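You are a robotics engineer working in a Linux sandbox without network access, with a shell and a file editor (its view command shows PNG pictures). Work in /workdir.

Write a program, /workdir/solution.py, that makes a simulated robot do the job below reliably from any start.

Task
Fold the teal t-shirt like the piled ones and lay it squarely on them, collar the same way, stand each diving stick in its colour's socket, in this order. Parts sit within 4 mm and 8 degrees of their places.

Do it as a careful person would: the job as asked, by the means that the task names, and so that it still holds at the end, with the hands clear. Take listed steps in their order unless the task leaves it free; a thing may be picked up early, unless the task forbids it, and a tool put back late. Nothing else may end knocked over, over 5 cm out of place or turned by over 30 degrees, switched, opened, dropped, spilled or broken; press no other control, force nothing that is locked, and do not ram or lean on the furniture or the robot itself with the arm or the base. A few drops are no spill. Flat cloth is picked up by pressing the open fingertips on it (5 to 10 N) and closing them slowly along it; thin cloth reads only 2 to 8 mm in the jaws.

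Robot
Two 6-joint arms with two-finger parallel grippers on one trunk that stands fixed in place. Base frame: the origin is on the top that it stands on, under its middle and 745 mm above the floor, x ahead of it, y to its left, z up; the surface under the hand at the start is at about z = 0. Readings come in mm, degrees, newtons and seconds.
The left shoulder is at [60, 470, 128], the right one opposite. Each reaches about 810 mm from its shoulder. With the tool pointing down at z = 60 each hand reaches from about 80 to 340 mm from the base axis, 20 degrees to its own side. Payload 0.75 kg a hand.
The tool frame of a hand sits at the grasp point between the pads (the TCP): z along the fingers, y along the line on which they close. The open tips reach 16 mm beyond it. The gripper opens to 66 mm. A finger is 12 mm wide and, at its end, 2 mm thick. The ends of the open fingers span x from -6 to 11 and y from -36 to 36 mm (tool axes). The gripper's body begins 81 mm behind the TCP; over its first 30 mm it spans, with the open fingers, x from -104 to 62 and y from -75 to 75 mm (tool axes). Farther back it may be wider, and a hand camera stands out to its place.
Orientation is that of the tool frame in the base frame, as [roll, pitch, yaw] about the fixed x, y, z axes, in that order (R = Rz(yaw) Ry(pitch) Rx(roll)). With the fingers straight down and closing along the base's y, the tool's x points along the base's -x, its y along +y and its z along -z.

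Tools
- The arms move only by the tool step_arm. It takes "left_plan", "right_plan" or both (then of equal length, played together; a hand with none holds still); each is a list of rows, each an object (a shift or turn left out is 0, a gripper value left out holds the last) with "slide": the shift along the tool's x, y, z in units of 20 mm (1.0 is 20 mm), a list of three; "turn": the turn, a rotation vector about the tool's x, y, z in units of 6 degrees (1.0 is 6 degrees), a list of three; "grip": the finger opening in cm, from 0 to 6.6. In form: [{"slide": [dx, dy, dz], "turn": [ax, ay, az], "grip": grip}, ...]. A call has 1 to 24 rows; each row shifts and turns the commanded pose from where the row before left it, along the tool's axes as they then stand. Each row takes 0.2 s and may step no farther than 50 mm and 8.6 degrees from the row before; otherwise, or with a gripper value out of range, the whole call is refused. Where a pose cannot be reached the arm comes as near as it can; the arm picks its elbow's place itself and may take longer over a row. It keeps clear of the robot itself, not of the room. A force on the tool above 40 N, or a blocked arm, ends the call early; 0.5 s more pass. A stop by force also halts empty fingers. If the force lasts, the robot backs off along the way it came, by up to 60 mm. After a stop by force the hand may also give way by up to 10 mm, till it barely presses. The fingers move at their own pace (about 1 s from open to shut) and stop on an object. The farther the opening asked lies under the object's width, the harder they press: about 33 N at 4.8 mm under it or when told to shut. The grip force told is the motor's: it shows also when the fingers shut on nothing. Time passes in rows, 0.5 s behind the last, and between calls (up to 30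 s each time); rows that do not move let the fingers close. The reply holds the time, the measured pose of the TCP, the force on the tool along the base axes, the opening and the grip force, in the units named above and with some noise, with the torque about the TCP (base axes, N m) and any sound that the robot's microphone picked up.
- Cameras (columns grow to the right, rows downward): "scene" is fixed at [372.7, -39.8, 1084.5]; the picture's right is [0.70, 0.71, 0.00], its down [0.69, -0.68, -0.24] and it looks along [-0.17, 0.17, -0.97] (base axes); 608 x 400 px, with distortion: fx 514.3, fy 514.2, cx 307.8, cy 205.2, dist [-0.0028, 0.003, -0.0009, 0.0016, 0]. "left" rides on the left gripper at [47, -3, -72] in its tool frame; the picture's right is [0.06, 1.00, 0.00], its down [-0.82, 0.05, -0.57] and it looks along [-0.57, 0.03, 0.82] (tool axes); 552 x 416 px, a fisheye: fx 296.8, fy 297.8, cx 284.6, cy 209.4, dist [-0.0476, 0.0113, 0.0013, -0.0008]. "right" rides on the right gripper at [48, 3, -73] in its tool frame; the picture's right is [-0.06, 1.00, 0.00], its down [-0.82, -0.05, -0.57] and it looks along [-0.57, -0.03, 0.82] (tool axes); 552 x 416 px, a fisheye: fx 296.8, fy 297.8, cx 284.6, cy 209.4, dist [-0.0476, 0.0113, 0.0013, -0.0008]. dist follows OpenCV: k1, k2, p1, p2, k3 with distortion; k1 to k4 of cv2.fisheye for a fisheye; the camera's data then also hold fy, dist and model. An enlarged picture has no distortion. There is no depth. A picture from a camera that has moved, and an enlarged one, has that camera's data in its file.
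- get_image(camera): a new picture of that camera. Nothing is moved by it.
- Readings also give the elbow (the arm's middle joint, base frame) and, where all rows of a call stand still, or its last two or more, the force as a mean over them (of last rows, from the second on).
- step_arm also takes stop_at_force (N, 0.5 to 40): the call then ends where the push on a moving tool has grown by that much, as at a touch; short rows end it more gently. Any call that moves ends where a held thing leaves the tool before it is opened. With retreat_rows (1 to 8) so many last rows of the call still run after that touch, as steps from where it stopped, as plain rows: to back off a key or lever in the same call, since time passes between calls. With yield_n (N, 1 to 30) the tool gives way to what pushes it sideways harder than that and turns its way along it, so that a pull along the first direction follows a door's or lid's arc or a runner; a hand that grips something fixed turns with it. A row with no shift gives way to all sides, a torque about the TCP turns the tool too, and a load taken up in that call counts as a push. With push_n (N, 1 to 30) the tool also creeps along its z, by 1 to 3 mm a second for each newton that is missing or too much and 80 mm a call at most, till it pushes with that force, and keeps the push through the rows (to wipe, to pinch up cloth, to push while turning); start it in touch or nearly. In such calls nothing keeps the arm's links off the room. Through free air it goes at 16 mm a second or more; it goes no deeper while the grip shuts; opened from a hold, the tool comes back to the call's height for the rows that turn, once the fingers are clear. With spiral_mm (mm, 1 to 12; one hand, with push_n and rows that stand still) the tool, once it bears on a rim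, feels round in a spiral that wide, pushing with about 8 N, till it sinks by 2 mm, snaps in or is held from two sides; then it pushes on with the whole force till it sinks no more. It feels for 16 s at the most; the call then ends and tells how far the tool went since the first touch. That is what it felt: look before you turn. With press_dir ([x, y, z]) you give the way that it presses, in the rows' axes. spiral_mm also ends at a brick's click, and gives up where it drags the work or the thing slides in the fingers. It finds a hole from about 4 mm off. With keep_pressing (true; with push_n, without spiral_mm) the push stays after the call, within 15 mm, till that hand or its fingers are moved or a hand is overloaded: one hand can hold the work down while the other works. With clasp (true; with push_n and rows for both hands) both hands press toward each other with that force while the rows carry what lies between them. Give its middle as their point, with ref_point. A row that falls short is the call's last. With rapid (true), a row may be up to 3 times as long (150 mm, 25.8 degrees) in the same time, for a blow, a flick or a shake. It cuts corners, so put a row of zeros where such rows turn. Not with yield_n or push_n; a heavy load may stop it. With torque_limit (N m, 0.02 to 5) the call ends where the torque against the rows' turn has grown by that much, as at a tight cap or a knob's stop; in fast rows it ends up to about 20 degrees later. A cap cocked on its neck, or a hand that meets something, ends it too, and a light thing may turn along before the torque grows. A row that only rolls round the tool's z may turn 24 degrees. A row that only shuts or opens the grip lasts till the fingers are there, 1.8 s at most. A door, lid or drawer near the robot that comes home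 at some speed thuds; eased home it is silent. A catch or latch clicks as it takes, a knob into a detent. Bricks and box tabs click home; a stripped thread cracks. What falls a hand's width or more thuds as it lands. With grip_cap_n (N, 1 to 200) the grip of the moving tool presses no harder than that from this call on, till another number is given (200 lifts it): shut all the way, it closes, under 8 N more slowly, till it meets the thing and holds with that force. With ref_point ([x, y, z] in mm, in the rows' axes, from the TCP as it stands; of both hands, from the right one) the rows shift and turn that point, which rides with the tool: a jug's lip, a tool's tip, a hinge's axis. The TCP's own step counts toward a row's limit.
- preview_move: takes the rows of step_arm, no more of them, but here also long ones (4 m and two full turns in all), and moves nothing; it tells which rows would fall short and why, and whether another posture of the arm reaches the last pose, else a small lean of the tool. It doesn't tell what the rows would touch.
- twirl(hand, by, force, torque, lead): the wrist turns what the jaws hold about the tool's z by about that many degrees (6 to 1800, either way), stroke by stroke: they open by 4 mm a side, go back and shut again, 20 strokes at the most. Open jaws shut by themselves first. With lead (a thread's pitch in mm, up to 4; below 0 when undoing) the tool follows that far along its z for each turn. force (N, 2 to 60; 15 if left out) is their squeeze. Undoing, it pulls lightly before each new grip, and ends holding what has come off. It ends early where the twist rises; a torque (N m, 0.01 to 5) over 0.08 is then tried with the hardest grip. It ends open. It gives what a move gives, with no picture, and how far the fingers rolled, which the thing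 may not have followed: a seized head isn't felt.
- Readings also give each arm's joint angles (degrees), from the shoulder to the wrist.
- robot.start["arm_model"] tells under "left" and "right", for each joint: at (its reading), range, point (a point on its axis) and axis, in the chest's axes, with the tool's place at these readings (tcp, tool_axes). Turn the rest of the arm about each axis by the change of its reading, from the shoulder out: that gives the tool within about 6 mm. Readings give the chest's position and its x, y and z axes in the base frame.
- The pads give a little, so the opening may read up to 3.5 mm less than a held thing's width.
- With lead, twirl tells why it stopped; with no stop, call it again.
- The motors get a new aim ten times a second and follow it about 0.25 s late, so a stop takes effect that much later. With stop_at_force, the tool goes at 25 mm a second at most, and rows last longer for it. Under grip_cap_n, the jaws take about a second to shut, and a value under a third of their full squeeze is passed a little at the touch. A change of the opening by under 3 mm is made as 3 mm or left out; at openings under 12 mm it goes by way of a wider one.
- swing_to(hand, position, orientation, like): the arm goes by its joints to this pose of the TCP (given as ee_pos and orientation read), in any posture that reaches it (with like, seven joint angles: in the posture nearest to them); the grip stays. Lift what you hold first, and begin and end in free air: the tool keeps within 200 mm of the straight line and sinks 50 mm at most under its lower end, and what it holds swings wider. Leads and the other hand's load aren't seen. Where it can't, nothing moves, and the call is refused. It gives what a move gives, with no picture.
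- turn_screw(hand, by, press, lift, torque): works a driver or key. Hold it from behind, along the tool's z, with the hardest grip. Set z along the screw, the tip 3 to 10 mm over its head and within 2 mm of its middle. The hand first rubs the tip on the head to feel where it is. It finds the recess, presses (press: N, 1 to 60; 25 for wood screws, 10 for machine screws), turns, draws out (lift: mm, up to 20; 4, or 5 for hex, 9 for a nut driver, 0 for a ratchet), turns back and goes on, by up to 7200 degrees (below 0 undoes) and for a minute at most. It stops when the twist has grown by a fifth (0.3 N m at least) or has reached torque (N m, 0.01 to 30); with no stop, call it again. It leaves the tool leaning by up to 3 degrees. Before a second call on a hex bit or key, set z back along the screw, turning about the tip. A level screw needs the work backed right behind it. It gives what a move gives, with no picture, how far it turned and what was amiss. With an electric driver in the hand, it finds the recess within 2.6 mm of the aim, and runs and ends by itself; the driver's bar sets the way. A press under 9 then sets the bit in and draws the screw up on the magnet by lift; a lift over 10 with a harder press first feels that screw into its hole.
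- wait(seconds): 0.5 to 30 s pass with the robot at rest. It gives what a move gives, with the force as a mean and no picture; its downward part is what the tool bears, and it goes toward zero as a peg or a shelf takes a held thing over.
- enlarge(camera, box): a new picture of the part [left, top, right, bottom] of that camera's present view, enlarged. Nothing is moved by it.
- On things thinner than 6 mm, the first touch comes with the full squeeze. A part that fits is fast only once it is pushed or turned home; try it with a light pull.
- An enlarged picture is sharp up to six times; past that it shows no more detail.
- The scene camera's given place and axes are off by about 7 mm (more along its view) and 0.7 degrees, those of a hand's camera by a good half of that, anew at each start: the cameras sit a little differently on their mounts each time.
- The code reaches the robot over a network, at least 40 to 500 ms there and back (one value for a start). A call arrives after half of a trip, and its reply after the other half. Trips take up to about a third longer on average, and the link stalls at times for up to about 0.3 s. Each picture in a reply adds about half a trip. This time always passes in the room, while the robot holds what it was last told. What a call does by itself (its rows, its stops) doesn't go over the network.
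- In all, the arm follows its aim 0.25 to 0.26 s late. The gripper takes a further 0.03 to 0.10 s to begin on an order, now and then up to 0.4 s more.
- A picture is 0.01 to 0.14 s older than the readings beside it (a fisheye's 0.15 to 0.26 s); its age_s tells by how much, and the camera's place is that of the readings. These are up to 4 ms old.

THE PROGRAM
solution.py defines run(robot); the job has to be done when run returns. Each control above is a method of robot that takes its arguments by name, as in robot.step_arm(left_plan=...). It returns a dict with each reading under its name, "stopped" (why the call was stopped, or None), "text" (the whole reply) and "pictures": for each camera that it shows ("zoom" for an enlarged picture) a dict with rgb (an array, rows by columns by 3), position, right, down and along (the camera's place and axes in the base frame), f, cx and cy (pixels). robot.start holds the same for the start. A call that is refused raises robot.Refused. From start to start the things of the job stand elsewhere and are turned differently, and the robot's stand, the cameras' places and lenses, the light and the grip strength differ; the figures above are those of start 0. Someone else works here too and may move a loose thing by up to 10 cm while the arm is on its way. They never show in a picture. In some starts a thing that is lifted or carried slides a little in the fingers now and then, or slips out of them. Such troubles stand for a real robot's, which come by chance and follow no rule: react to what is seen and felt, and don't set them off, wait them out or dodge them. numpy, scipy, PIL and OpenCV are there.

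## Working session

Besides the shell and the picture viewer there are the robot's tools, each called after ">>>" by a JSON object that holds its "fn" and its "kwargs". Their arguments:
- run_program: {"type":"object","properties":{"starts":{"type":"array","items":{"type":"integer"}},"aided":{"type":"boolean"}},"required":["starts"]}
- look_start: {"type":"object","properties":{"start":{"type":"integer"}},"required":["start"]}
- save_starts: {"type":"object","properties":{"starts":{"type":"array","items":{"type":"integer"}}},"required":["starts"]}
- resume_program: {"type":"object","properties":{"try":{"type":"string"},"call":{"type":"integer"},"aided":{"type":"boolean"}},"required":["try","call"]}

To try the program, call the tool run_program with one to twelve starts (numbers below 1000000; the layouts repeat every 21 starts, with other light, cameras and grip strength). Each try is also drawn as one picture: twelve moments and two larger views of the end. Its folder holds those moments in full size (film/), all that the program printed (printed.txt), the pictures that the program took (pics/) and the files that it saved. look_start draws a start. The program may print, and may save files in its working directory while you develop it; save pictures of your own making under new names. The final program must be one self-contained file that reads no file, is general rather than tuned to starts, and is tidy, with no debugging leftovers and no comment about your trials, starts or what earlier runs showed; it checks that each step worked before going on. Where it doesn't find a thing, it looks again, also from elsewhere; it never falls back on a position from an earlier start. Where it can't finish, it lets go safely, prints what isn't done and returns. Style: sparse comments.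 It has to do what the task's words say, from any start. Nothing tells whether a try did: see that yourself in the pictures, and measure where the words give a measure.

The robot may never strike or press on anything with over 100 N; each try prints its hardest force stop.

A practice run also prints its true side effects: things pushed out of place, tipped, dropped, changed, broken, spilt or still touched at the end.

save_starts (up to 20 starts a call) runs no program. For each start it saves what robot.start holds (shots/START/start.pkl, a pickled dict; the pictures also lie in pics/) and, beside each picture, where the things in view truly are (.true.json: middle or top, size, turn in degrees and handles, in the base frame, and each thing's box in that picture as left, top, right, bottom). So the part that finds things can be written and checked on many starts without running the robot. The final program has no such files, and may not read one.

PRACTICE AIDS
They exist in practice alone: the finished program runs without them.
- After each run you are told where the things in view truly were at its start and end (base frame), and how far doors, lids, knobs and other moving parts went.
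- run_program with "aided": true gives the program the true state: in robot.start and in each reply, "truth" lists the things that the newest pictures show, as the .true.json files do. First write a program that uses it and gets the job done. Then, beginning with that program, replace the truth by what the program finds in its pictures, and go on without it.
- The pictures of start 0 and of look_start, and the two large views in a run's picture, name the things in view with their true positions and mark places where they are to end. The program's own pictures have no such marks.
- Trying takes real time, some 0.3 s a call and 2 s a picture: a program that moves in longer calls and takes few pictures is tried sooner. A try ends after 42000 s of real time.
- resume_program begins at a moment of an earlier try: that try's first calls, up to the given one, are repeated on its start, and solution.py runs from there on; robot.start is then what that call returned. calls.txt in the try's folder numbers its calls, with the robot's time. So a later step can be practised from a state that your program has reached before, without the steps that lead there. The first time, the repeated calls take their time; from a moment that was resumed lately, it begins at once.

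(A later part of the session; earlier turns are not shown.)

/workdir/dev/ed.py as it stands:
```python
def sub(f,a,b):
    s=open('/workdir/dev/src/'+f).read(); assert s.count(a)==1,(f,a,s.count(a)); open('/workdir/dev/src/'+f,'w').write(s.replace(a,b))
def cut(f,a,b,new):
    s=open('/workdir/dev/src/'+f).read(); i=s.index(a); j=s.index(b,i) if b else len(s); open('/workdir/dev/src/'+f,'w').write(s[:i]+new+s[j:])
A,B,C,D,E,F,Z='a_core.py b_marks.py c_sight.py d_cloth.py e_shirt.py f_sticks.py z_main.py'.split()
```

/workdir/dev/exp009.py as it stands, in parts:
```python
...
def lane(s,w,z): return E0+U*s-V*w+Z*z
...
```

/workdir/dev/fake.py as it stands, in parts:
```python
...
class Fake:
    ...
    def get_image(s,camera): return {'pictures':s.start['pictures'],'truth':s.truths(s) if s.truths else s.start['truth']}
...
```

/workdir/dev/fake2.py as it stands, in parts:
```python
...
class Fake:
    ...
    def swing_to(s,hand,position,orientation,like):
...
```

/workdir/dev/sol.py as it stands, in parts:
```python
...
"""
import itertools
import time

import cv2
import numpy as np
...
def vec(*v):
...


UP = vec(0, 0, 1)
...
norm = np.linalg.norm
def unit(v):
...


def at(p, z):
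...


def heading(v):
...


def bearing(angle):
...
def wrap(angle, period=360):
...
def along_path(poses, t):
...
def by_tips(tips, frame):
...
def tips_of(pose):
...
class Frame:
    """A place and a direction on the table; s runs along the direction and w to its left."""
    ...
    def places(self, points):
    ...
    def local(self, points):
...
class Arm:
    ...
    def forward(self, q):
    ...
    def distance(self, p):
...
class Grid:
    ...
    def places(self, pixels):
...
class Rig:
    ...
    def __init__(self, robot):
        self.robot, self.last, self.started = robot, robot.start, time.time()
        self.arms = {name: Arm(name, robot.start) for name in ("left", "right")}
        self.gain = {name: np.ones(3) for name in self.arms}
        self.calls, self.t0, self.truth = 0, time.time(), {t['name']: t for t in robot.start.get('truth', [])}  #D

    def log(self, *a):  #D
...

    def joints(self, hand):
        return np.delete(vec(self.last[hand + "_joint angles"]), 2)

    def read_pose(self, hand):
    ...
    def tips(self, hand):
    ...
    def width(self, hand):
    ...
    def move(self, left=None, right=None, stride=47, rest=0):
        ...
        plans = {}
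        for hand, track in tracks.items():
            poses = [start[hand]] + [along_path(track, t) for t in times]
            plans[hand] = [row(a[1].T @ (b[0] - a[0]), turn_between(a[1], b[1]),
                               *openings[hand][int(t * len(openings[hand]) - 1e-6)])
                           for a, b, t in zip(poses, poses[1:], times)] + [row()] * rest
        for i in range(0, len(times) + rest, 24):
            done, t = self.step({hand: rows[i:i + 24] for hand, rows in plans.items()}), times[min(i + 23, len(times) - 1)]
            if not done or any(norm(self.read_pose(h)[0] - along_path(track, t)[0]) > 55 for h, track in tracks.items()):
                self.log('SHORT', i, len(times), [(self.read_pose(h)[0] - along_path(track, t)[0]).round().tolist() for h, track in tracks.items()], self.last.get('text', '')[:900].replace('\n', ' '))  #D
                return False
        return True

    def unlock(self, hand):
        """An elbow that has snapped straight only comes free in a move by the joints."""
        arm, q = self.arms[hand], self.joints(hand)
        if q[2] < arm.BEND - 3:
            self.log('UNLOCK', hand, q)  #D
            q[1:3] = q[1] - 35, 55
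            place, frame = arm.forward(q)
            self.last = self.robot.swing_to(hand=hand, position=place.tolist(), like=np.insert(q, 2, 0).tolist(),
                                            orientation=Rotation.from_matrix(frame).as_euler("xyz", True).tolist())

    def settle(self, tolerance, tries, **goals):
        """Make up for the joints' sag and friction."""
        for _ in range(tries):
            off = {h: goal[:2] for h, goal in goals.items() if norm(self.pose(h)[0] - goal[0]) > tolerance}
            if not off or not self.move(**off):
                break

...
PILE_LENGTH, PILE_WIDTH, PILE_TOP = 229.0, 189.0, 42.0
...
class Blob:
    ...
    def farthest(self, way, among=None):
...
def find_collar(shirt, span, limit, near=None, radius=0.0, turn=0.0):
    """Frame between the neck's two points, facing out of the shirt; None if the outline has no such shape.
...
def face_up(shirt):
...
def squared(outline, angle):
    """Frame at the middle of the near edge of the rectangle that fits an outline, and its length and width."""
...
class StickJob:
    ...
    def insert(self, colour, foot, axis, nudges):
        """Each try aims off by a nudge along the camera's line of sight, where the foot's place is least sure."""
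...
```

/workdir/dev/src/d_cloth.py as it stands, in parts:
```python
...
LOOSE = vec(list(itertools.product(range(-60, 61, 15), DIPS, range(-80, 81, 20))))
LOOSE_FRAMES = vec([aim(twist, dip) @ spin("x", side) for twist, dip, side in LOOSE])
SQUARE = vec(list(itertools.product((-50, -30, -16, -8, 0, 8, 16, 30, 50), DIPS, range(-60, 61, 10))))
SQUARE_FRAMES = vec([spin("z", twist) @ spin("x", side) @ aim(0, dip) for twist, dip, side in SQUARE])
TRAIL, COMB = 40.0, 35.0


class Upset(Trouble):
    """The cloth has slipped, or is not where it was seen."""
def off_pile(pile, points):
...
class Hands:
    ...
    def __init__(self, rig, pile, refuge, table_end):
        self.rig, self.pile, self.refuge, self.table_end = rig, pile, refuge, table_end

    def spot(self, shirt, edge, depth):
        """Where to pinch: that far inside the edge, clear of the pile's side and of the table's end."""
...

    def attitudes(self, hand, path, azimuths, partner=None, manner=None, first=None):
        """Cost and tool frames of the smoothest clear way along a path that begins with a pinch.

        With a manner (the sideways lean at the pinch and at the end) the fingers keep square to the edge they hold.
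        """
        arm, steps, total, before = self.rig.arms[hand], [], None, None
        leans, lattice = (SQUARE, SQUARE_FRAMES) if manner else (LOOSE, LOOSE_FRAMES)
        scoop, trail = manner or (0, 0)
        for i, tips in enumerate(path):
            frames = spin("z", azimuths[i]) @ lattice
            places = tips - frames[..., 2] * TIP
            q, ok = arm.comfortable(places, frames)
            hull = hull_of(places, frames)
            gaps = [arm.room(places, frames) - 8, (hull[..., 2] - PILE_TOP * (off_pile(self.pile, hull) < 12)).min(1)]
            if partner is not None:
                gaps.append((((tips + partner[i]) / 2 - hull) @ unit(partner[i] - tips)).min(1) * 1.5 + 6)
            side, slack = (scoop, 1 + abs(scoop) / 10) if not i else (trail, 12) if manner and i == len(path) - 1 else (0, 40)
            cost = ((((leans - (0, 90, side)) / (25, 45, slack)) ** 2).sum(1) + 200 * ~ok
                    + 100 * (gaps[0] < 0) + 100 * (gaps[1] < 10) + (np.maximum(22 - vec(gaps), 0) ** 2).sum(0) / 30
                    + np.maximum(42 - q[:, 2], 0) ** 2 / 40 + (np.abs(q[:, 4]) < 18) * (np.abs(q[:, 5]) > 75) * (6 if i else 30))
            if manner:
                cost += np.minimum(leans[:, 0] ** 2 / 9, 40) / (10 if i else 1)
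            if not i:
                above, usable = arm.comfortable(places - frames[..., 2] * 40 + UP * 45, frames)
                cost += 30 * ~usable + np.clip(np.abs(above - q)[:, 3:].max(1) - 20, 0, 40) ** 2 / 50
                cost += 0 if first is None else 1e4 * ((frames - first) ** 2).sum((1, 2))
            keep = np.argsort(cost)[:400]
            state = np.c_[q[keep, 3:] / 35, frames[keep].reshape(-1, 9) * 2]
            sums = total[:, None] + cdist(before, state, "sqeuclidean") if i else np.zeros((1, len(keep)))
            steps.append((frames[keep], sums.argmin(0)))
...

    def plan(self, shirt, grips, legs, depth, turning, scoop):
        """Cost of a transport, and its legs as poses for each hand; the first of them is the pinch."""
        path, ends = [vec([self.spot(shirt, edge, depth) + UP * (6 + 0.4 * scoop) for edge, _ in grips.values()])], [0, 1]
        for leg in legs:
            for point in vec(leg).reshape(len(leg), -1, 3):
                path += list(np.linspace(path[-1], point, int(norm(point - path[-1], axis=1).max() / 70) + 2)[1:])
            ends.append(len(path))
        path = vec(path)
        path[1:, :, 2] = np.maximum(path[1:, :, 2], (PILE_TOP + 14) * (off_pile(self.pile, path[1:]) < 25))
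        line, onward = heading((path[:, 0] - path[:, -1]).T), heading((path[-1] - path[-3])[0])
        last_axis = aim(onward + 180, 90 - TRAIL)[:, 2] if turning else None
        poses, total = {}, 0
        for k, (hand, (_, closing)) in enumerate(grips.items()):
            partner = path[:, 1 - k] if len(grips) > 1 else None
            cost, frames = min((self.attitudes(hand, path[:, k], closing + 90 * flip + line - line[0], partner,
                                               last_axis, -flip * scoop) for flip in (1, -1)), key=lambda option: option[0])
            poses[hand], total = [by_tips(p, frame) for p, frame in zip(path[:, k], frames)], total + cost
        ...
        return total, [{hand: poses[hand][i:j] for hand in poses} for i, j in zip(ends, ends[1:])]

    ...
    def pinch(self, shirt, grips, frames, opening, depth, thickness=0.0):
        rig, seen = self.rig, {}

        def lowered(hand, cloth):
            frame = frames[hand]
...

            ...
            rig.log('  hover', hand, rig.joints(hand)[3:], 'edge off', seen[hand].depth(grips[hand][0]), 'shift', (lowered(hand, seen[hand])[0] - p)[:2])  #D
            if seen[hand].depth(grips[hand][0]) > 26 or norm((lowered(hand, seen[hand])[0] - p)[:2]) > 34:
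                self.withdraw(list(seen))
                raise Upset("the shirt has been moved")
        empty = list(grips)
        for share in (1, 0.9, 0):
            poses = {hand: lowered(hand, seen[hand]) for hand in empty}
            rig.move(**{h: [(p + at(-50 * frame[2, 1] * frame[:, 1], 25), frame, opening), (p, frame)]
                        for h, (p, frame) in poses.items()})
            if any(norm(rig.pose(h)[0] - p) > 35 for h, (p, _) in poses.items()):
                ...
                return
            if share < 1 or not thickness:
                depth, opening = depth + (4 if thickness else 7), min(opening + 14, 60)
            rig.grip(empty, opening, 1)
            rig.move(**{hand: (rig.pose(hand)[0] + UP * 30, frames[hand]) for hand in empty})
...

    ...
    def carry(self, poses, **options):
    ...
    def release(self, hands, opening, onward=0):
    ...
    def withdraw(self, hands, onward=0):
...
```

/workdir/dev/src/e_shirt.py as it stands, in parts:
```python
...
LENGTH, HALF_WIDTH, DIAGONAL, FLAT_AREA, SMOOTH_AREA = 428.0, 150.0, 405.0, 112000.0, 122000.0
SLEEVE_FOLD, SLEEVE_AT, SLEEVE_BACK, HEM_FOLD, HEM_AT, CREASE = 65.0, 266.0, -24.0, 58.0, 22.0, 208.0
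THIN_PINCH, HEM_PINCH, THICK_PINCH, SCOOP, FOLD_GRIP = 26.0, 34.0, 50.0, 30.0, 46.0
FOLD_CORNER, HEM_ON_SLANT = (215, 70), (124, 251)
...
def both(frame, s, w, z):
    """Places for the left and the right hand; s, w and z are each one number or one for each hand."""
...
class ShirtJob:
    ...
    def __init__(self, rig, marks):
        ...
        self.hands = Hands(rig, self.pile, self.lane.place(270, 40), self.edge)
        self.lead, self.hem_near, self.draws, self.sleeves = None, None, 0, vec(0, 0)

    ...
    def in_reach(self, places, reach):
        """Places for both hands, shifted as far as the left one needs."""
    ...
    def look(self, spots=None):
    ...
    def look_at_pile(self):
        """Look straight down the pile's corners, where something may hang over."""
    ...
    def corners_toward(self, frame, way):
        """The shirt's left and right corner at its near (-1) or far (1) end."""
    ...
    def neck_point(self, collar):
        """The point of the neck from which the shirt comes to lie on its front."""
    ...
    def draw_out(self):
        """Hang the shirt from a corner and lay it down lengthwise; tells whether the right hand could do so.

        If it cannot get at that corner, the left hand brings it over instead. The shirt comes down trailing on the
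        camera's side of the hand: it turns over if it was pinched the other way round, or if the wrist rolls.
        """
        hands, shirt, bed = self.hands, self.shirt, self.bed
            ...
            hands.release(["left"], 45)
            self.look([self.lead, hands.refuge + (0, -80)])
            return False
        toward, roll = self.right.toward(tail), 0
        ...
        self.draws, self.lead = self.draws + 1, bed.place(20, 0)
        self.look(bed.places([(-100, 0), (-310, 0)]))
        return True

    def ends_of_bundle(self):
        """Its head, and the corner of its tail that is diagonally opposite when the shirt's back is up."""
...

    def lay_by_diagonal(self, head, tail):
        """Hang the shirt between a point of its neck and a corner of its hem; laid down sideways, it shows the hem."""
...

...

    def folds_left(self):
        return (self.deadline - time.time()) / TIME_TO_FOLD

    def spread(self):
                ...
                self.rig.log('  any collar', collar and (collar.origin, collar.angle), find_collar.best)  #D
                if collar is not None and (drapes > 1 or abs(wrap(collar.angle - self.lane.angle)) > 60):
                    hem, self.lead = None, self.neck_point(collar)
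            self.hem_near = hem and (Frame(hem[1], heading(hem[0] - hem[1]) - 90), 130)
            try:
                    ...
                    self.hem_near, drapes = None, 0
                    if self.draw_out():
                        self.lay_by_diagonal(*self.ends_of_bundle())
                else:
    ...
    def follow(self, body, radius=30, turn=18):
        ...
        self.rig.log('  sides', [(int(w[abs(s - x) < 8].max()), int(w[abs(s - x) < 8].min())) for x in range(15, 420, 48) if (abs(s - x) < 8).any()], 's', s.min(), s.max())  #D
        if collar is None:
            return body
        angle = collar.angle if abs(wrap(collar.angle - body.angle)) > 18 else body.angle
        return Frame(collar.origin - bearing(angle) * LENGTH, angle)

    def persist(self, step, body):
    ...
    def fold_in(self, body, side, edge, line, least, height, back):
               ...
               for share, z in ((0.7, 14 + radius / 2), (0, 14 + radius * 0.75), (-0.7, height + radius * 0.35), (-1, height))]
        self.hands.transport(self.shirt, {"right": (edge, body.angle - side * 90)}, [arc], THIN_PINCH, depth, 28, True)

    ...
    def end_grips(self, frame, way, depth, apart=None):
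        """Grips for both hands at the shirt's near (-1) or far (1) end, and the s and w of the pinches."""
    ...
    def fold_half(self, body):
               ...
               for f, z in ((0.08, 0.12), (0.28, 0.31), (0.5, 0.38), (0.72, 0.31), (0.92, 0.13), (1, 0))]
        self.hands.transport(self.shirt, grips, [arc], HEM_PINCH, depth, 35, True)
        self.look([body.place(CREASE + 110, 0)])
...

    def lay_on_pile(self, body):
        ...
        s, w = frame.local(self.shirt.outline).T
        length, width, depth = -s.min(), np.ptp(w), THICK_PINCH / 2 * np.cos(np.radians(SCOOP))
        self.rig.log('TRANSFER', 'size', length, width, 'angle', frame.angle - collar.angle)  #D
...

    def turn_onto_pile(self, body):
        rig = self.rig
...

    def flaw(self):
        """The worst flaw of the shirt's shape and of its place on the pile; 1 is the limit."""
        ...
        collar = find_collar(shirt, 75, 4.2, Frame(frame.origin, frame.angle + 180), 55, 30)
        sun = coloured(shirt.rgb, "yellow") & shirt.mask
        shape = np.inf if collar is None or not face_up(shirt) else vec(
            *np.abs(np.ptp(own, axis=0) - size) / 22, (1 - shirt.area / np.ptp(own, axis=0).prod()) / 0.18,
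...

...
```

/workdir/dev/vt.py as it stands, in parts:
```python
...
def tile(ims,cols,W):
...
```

```bash
cd /workdir/dev; cat > /tmp/e1.py <<'E'
import sys; sys.path.insert(0,'/workdir/dev')
from ed import *
sub(A,'import itertools\nimport time\n','import itertools\nimport time\nfrom collections import namedtuple\n')
sub(D,'TRAIL, COMB = 40.0, 35.0\n','''
# How a fold is handled: the fingers lean by scoop at the pinch, so that one of them gets under a thick edge;
# they lean back by trail at the end, and once open they go on by comb to flatten what they held.
Manner = namedtuple("Manner", "scoop trail comb")
TURNING, SCOOPING, SLIDING = Manner(0, 40, 35), Manner(28, 40, 35), Manner(0, 0, 18)
''')
sub(D,'''partner=None, manner=None, first=None):''','''partner=None, sides=None, first=None):''')
sub(D,'''With a manner (the sideways lean at the pinch and at the end) the fingers keep square to the edge they hold.''','''Given sides (the sideways lean at the pinch and at the end), the fingers keep square to the edge they hold.''')
sub(D,'''(SQUARE, SQUARE_FRAMES) if manner else (LOOSE, LOOSE_FRAMES)
        scoop, trail = manner or (0, 0)''','''(SQUARE, SQUARE_FRAMES) if sides else (LOOSE, LOOSE_FRAMES)
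        scoop, trail = sides or (0, 0)''')
sub(D,'(trail, 12) if manner and','(trail, 12) if sides and')
sub(D,'            if manner:\n                cost +=','            if sides:\n                cost +=')
sub(D,'self.rig, self.pile, self.refuge, self.table_end = rig, pile, refuge, table_end','self.rig, self.pile, self.refuge, self.table_end, self.alarms = rig, pile, refuge, table_end, 0')
cut(D,'    def plan(','        rig, seen = self.rig, {}','''    def spots(self, shirt, grips, depth):
        return vec([self.spot(shirt, edge, depth) for edge, _ in grips.values()])

    def plan(self, grips, spots, legs, manner, held=None):
        """Cost of a transport, and its legs as poses for each hand; the first of them is the pinch."""
        path, ends = [spots + UP * (6 + 0.4 * manner.scoop if manner else 6)], [0, 1]
        for leg in legs:
            for point in vec(leg).reshape(len(leg), -1, 3):
                path += list(np.linspace(path[-1], point, int(norm(point - path[-1], axis=1).max() / 70) + 2)[1:])
            ends.append(len(path))
        path = vec(path)
        path[1:, :, 2] = np.maximum(path[1:, :, 2], (PILE_TOP + 14) * (off_pile(self.pile, path[1:]) < 25))
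        line, poses, total = heading((path[:, 0] - path[:, -1]).T), {}, 0
        for k, (hand, (_, closing)) in enumerate(grips.items()):
            partner = path[:, 1 - k] if len(grips) > 1 else None
            cost, frames = min((self.attitudes(hand, path[:, k], closing + 90 * flip + line - line[0], partner,
                                               manner and (-flip * manner.scoop, flip * manner.trail), held and held[hand])
                                for flip in (1, -1)), key=lambda option: option[0])
            poses[hand], total = [by_tips(p, frame) for p, frame in zip(path[:, k], frames)], total + cost
            angles = lambda f, a: [round(np.degrees(np.arcsin(x))) for x in (f[:2, 1] @ bearing(a + 90), -f[:2, 2] @ bearing(a + 90), f[:2, 2] @ bearing(a))]  #D
            self.rig.log('  plan', hand, 'cost', cost, 'far', round(self.rig.arms[hand].distance(path[0, k])), 'twist,lean,fwd', angles(frames[0], closing), angles(frames[-1], closing + line[-1] - line[0]))  #D
        return total, [{hand: poses[hand][i:j] for hand in poses} for i, j in zip(ends, ends[1:])]

    def transport(self, shirt, grips, legs, opening, depth, stride, manner=None):
        """Pinch, follow each leg's waypoints (a place for each hand), and let go.

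        The legs may be a function of the pinches' places and thicknesses; they then follow what was really pinched.
        """
        rig, spots = self.rig, self.spots(shirt, grips, depth)
        way = legs(spots, 0) if callable(legs) else legs
        first, *stages = self.plan(grips, spots, way, manner)[1]
        frames = {hand: poses[0][1] for hand, poses in first.items()}
        self.pinch(shirt, grips, frames, opening, depth, 6.7 * (manner is SCOOPING))
        if callable(legs):
            spots[:, :2] = [rig.tips(hand)[:2] for hand in grips]
            way = legs(spots, vec([rig.width(hand) for hand in grips]))
            stages = self.plan(grips, spots, way, manner, frames)[1][1:]
        for i, stage in enumerate(stages):
            self.carry({h: [(p + UP * 5 * (i == 0), f) for p, f in poses] for h, poses in stage.items()},
                       stride=stride, rest=3 * (stage is not stages[-1]))
            if manner or stage is stages[-1]:
                rig.settle(6, 1, **{hand: poses[-1] for hand, poses in stage.items()})
                rig.log('   goal', *[tips_of(p[-1]) for p in stage.values()], 'off', *[rig.tips(h) - tips_of(p[-1]) for h, p in stage.items()])  #D
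                if manner is SCOOPING: rig.peek()  #D
        onward = unit(at(vec(way[-1][-1]).reshape(-1, 3)[0] - vec(way[-1][0]).reshape(-1, 3)[0], 0))
        self.release(list(grips), opening * 0.75, onward * manner.comb if manner else 0)

    def pinch(self, shirt, grips, frames, opening, depth, thickness=0.0):
''')
sub(D,'''            if seen[hand].depth(grips[hand][0]) > 26 or norm((lowered(hand, seen[hand])[0] - p)[:2]) > 34:
                self.withdraw(list(seen))
                raise Upset("the shirt has been moved")
        empty = list(grips)
''','''            if seen[hand].depth(grips[hand][0]) > 26 or norm((lowered(hand, seen[hand])[0] - p)[:2]) > 34:
                self.alarms += 1
                if self.alarms < 3:
                    self.withdraw(list(seen))
                    raise Upset("the shirt has been moved")
                seen[hand] = shirt
        empty, self.alarms = list(grips), 0
''')
sub(D,'''            if share < 1 or not thickness:
                depth, opening = depth + (4 if thickness else 7), min(opening + 14, 60)
''','''            wider = min(14, 60 - opening)
            depth, opening = depth + wider / 2, opening + wider
''')
cut(A,'    def unlock(','    def settle(','''    def unlock(self, hand):
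        """An elbow or a wrist that has snapped straight only comes free in a move by the joints."""
        arm, q = self.arms[hand], self.joints(hand)
        if q[2] < arm.BEND - 3:
            q[1:3] = q[1] - 35, 55
        elif hand in self.stuck and abs(q[4]) < 15:
            q[1], q[3:] = q[1] - 25, (0, 35, np.clip(q[3] + q[5], -120, 120))
        else:
            return
        self.log('UNLOCK', hand, self.joints(hand), q)  #D
        place, frame = arm.forward(q)
        with suppress(self.robot.Refused):
            self.last = self.robot.swing_to(hand=hand, position=place.tolist(), like=np.insert(q, 2, 0).tolist(),
                                            orientation=Rotation.from_matrix(frame).as_euler("xyz", True).tolist())

''')
sub(A,'from collections import namedtuple\n','from collections import namedtuple\nfrom contextlib import suppress\n')
sub(A,"        self.gain = {name: np.ones(3) for name in self.arms}\n","        self.gain, self.stuck = {name: np.ones(3) for name in self.arms}, set()\n")
sub(A,'''            if not done or any(norm(self.read_pose(h)[0] - along_path(track, t)[0]) > 55 for h, track in tracks.items()):
''','''            behind = {h for h, track in tracks.items() if norm(self.read_pose(h)[0] - along_path(track, t)[0]) > 55}
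            self.stuck = self.stuck.difference(tracks).union(behind if done else ())
            if behind or not done:
''')
sub(A,'''    def joints(self, hand):''','''    def peek(self):  #D
        r = self.robot.get_image(camera='scene')  #D
        t = {t['name']: t for t in r.get('truth', [])}.get('teal t-shirt')  #D
        pickle.dump((r['pictures']['scene'], t, [self.tips(h) for h in self.arms]), open(f'p{self.calls:03d}.pkl', 'wb'))  #D
        if t: self.log('   HELD', vec(t['own_corners']).astype(int).tolist(), t['neck'])  #D

    def joints(self, hand):''')

sub(E,'SLEEVE_FOLD, SLEEVE_AT, SLEEVE_BACK, HEM_FOLD, HEM_AT, CREASE = 65.0, 266.0, -24.0, 58.0, 22.0, 208.0','SLEEVE_FOLD, SLEEVE_AT, SLEEVE_BACK, HEM_FOLD, HEM_AT, CREASE = 66.0, 266.0, -24.0, 59.0, 22.0, 208.0')
sub(E,'THIN_PINCH, HEM_PINCH, THICK_PINCH, SCOOP, FOLD_GRIP = 26.0, 34.0, 50.0, 30.0, 46.0','THIN_PINCH, HEM_PINCH, THICK_PINCH, FOLD_GRIP = 26.0, 34.0, 50.0, 48.0')
sub(E,'[arc], THIN_PINCH, depth, 28, True)','[arc], THIN_PINCH, depth, 28, TURNING)')
sub(E,'[arc], HEM_PINCH, depth, 35, True)','[arc], HEM_PINCH, depth, 35, TURNING)')
sub(E,'self.lead, self.hem_near, self.draws, self.sleeves = None, None, 0, vec(0, 0)','self.lead, self.hem_near, self.draws, self.sleeves = None, None, 0, vec(0, 0)')
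sub(E,'''        """Hang the shirt from a corner and lay it down lengthwise; tells whether the right hand could do so.

        If it cannot get at that corner, the left hand brings it over instead. The shirt comes down trailing on the
        camera's side of the hand: it turns over if it was pinched the other way round, or if the wrist rolls.
        """''','''        """Hang the shirt from a corner and lay it down lengthwise; returns the bundle's head and its tail.

        The tail is the corner that is diagonally opposite the head when the shirt's back is up. The shirt comes
        down trailing on the camera's side of the hand: it turns over if it was pinched the other way round, or if
        the wrist rolls. If the right hand cannot get at the corner, the left one only brings it over.
        """''')
sub(E,'''            self.look([self.lead, hands.refuge + (0, -80)])
            return False''','''            self.look([self.lead, hands.refuge + (0, -80)])
            return None''')
cut(E,'''        self.look(bed.places([(-100, 0), (-310, 0)]))''','    def lay_by_diagonal','''        shirt = self.look(bed.places([(-100, 0), (-310, 0)]))
        head = shirt.farthest(bearing(bed.angle))
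        return head, shirt.farthest(bearing(heading(shirt.middle - head) + (8 if piled else 36)))

''')
sub(E,'''                    if self.draw_out():
                        self.lay_by_diagonal(*self.ends_of_bundle())''','''                    ends = self.draw_out()
                    if ends:
                        self.lay_by_diagonal(*ends)''')
sub(E,'''                if collar is not None and (drapes > 1 or abs(wrap(collar.angle - self.lane.angle)) > 60):
                    hem, self.lead = None, self.neck_point(collar)
''','''                if collar is None:
                    hem, self.lead = None, self.hidden_neck()
                elif drapes > 1 or abs(wrap(collar.angle - self.lane.angle)) > 60:
                    hem, self.lead = None, self.neck_point(collar)
''')
sub(E,'''    def folds_left(self):''','''    def hidden_neck(self):
        """A shirt that was hung from its neck and a sleeve, as if from its hem, lies to the side of the neck."""
        s, w = self.lane.local(self.shirt.outline).T
        near, far = (w[np.argsort(np.abs(s - x))[:12]] for x in (40, 170))
        drift = (far.max() + far.min() - near.max() - near.min()) / 2
        self.rig.log('  drift', drift)  #D
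        return self.corners_toward(self.lane, -1)[int(drift < 0)] if abs(drift) > 17 else None

    def folds_left(self):''')
cut(E,'        length, width, depth = -s.min()','    def turn_onto_pile','''        length, width, depth = -s.min(), np.ptp(w), THICK_PINCH / 2 * np.cos(np.radians(SCOOPING.scoop))
        self.rig.log('TRANSFER', 'size', length, width, 'angle', frame.angle - collar.angle)  #D
        if abs(length - PILE_LENGTH) > 50 or abs(width - PILE_WIDTH) > 50:
            raise Upset("the folded shirt is out of shape")
        grips, onto = self.end_grips(frame, -1, depth, FOLD_GRIP)[0], Frame(self.pile.place(-3, 5), self.pile.angle - 1.4)

        def legs(start, spots, thicknesses):
            """Less cloth hangs from the thicker pinch, and a bulge of the fold is half slack."""
            s, w = frame.local(spots).T
            free = -(s + s.mean()) / 2 - 6 - 3 * np.clip(thicknesses - np.mean(thicknesses), -2, 2)
            top, end = PILE_TOP + free + 45, free + (PILE_LENGTH - length) / 2 + 8
            self.rig.log('  grips', s, w, 'free', free, 'start', start)  #D
            lifting = [self.in_reach(both(frame, s + ahead, w, z), 750) for ahead, z in ((35, 75), (80, 175), (100, top))]
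            lifting += [both(onto, x, w, z) for x, z in ((30, top), (start, top), (start, top - 45 + min(start * 0.6, 0)))]
            laying = [both(onto, end * f, w, PILE_TOP + free * z) for f, z in ((0.2, 0.86), (0.5, 0.58), (0.76, 0.3))]
            return [lifting, laying + [both(onto, end, w, PILE_TOP + 24)]]

        spots = self.hands.spots(self.shirt, grips, depth)
        start = min((-25, -5, 15), key=lambda x: self.hands.plan(grips, spots, legs(x, spots, 0), SCOOPING)[0] + 1.25 * x)
        self.hands.transport(self.shirt, grips, lambda *pinches: legs(start, *pinches), THICK_PINCH, depth, 30, SCOOPING)
        self.look_at_pile()

''')
cut(E,'    def flaw(self):','        sun = coloured','''    def collar_on_pile(self):
        frame = squared(self.shirt.outline, self.pile.angle)[0]
        return find_collar(self.shirt, 75, 4.2, Frame(frame.origin, frame.angle + 180), 55, 30) if face_up(self.shirt) else None

    def straighten(self):
        """Slide the top layer's collar end over the middle of the layer below; tells whether that was called for."""
        shirt, pile, collar, depth = self.shirt, self.pile, self.collar_on_pile(), THIN_PINCH / 2
        s, w = pile.local(shirt.outline).T
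        end, waist = w[s > s.max() - 55], w[np.abs(s.max() - s - 140) < 40]
        if collar is None or not len(waist):
            return False
        fold, (near, aside) = vec(s.max(), (end.max() + end.min()) / 2), pile.local(collar.origin)
        side = np.sign(fold[1] - aside)
        below = side * ((side * waist).max() - 88)
        goal = vec(np.clip(2, near - 8, near + 6), np.clip((fold[1] + below) / 2, -10, 10))
        turn = heading(fold - goal) - (heading(fold - (near, aside)) + wrap(collar.angle - pile.angle - 180)) / 2
        self.rig.log('STRAIGHTEN?', 'collar', vec(near, aside), wrap(collar.angle - pile.angle - 180), 'fold', fold, 'below', below, 'goal', goal, 'turn', turn)  #D
        if abs(goal[1] - aside) < 8 and abs(turn) < 6 or max(abs(below), abs(fold[1])) > 45:
            return False
        lateral = collar.local(shirt.outline)[:, 1]
        grips = {hand: (shirt.farthest(collar.axes[0], np.abs(lateral - y) < 4), collar.angle + 180)
                 for hand, y in (("left", -54), ("right", 54))}
        moved = Frame(pile.place(*goal), collar.angle + turn)

        def legs(spots, _):
            s, w = collar.local(spots).T
            return [[spots + UP * 36, both(moved, s - 10, w, PILE_TOP + 36), both(moved, s, w, PILE_TOP + 18)]]

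        spots = self.hands.spots(shirt, grips, depth)
        if norm(spots[0] - spots[1]) < 80 or self.hands.plan(grips, spots, legs(spots, 0), SLIDING)[0] > 150:
            return False
        self.rig.log('STRAIGHTEN', pile.local(spots))  #D
        with suppress(Upset):
            self.hands.transport(shirt, grips, legs, THIN_PINCH, depth, 15, SLIDING)
        self.look_at_pile()
        return True

    def flaw(self):
        """The worst flaw of the shirt's shape and of its place on the pile; 1 is the limit."""
        shirt, size, collar = self.shirt, vec(PILE_LENGTH, PILE_WIDTH), self.collar_on_pile()
        frame = squared(shirt.outline, self.pile.angle)[0]
        own, placed = frame.local(shirt.outline), self.pile.local(shirt.outline) - (PILE_LENGTH / 2, 0)
        overhang = np.r_[placed.max(0), -placed.min(0)] - np.tile(size / 2, 2)
''')
sub(E,'shape = np.inf if collar is None or not face_up(shirt) else vec(','shape = np.inf if collar is None else vec(')
E
python /tmp/e1.py; grep -n "def run" -A26 src/e_shirt.py
```

```text
500:    def run(self):
501-        """A shirt that ends up untidy is taken off the pile and folded afresh."""
502-        for attempt in itertools.count():  #D
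503-            self.rig.log('ATTEMPT', attempt)  #D
504-        while True:  #F
505-            try:
506-                body, self.sleeves = self.spread(), vec(0, 0)
507-                for step in (self.fold_sides, self.fold_sleeves, self.fold_half, self.turn_onto_pile):
508-                    body = self.persist(step, body)
509-                if self.flaw() < 1.1:  #D
510-                if self.flaw() < 1.04 + 0.26 / max(self.folds_left(), 1):  #F
511-                    return
512-            except Upset as upset:  #D
513-                self.rig.log('UPSET', upset)  #D
514-            except Upset:  #F
515-                self.look()
516-            if self.folds_left() < 0.42:  #D
517-            if self.folds_left() < 0.7:  #F
518-                raise Trouble("the t-shirt does not lie neatly on the pile")
```

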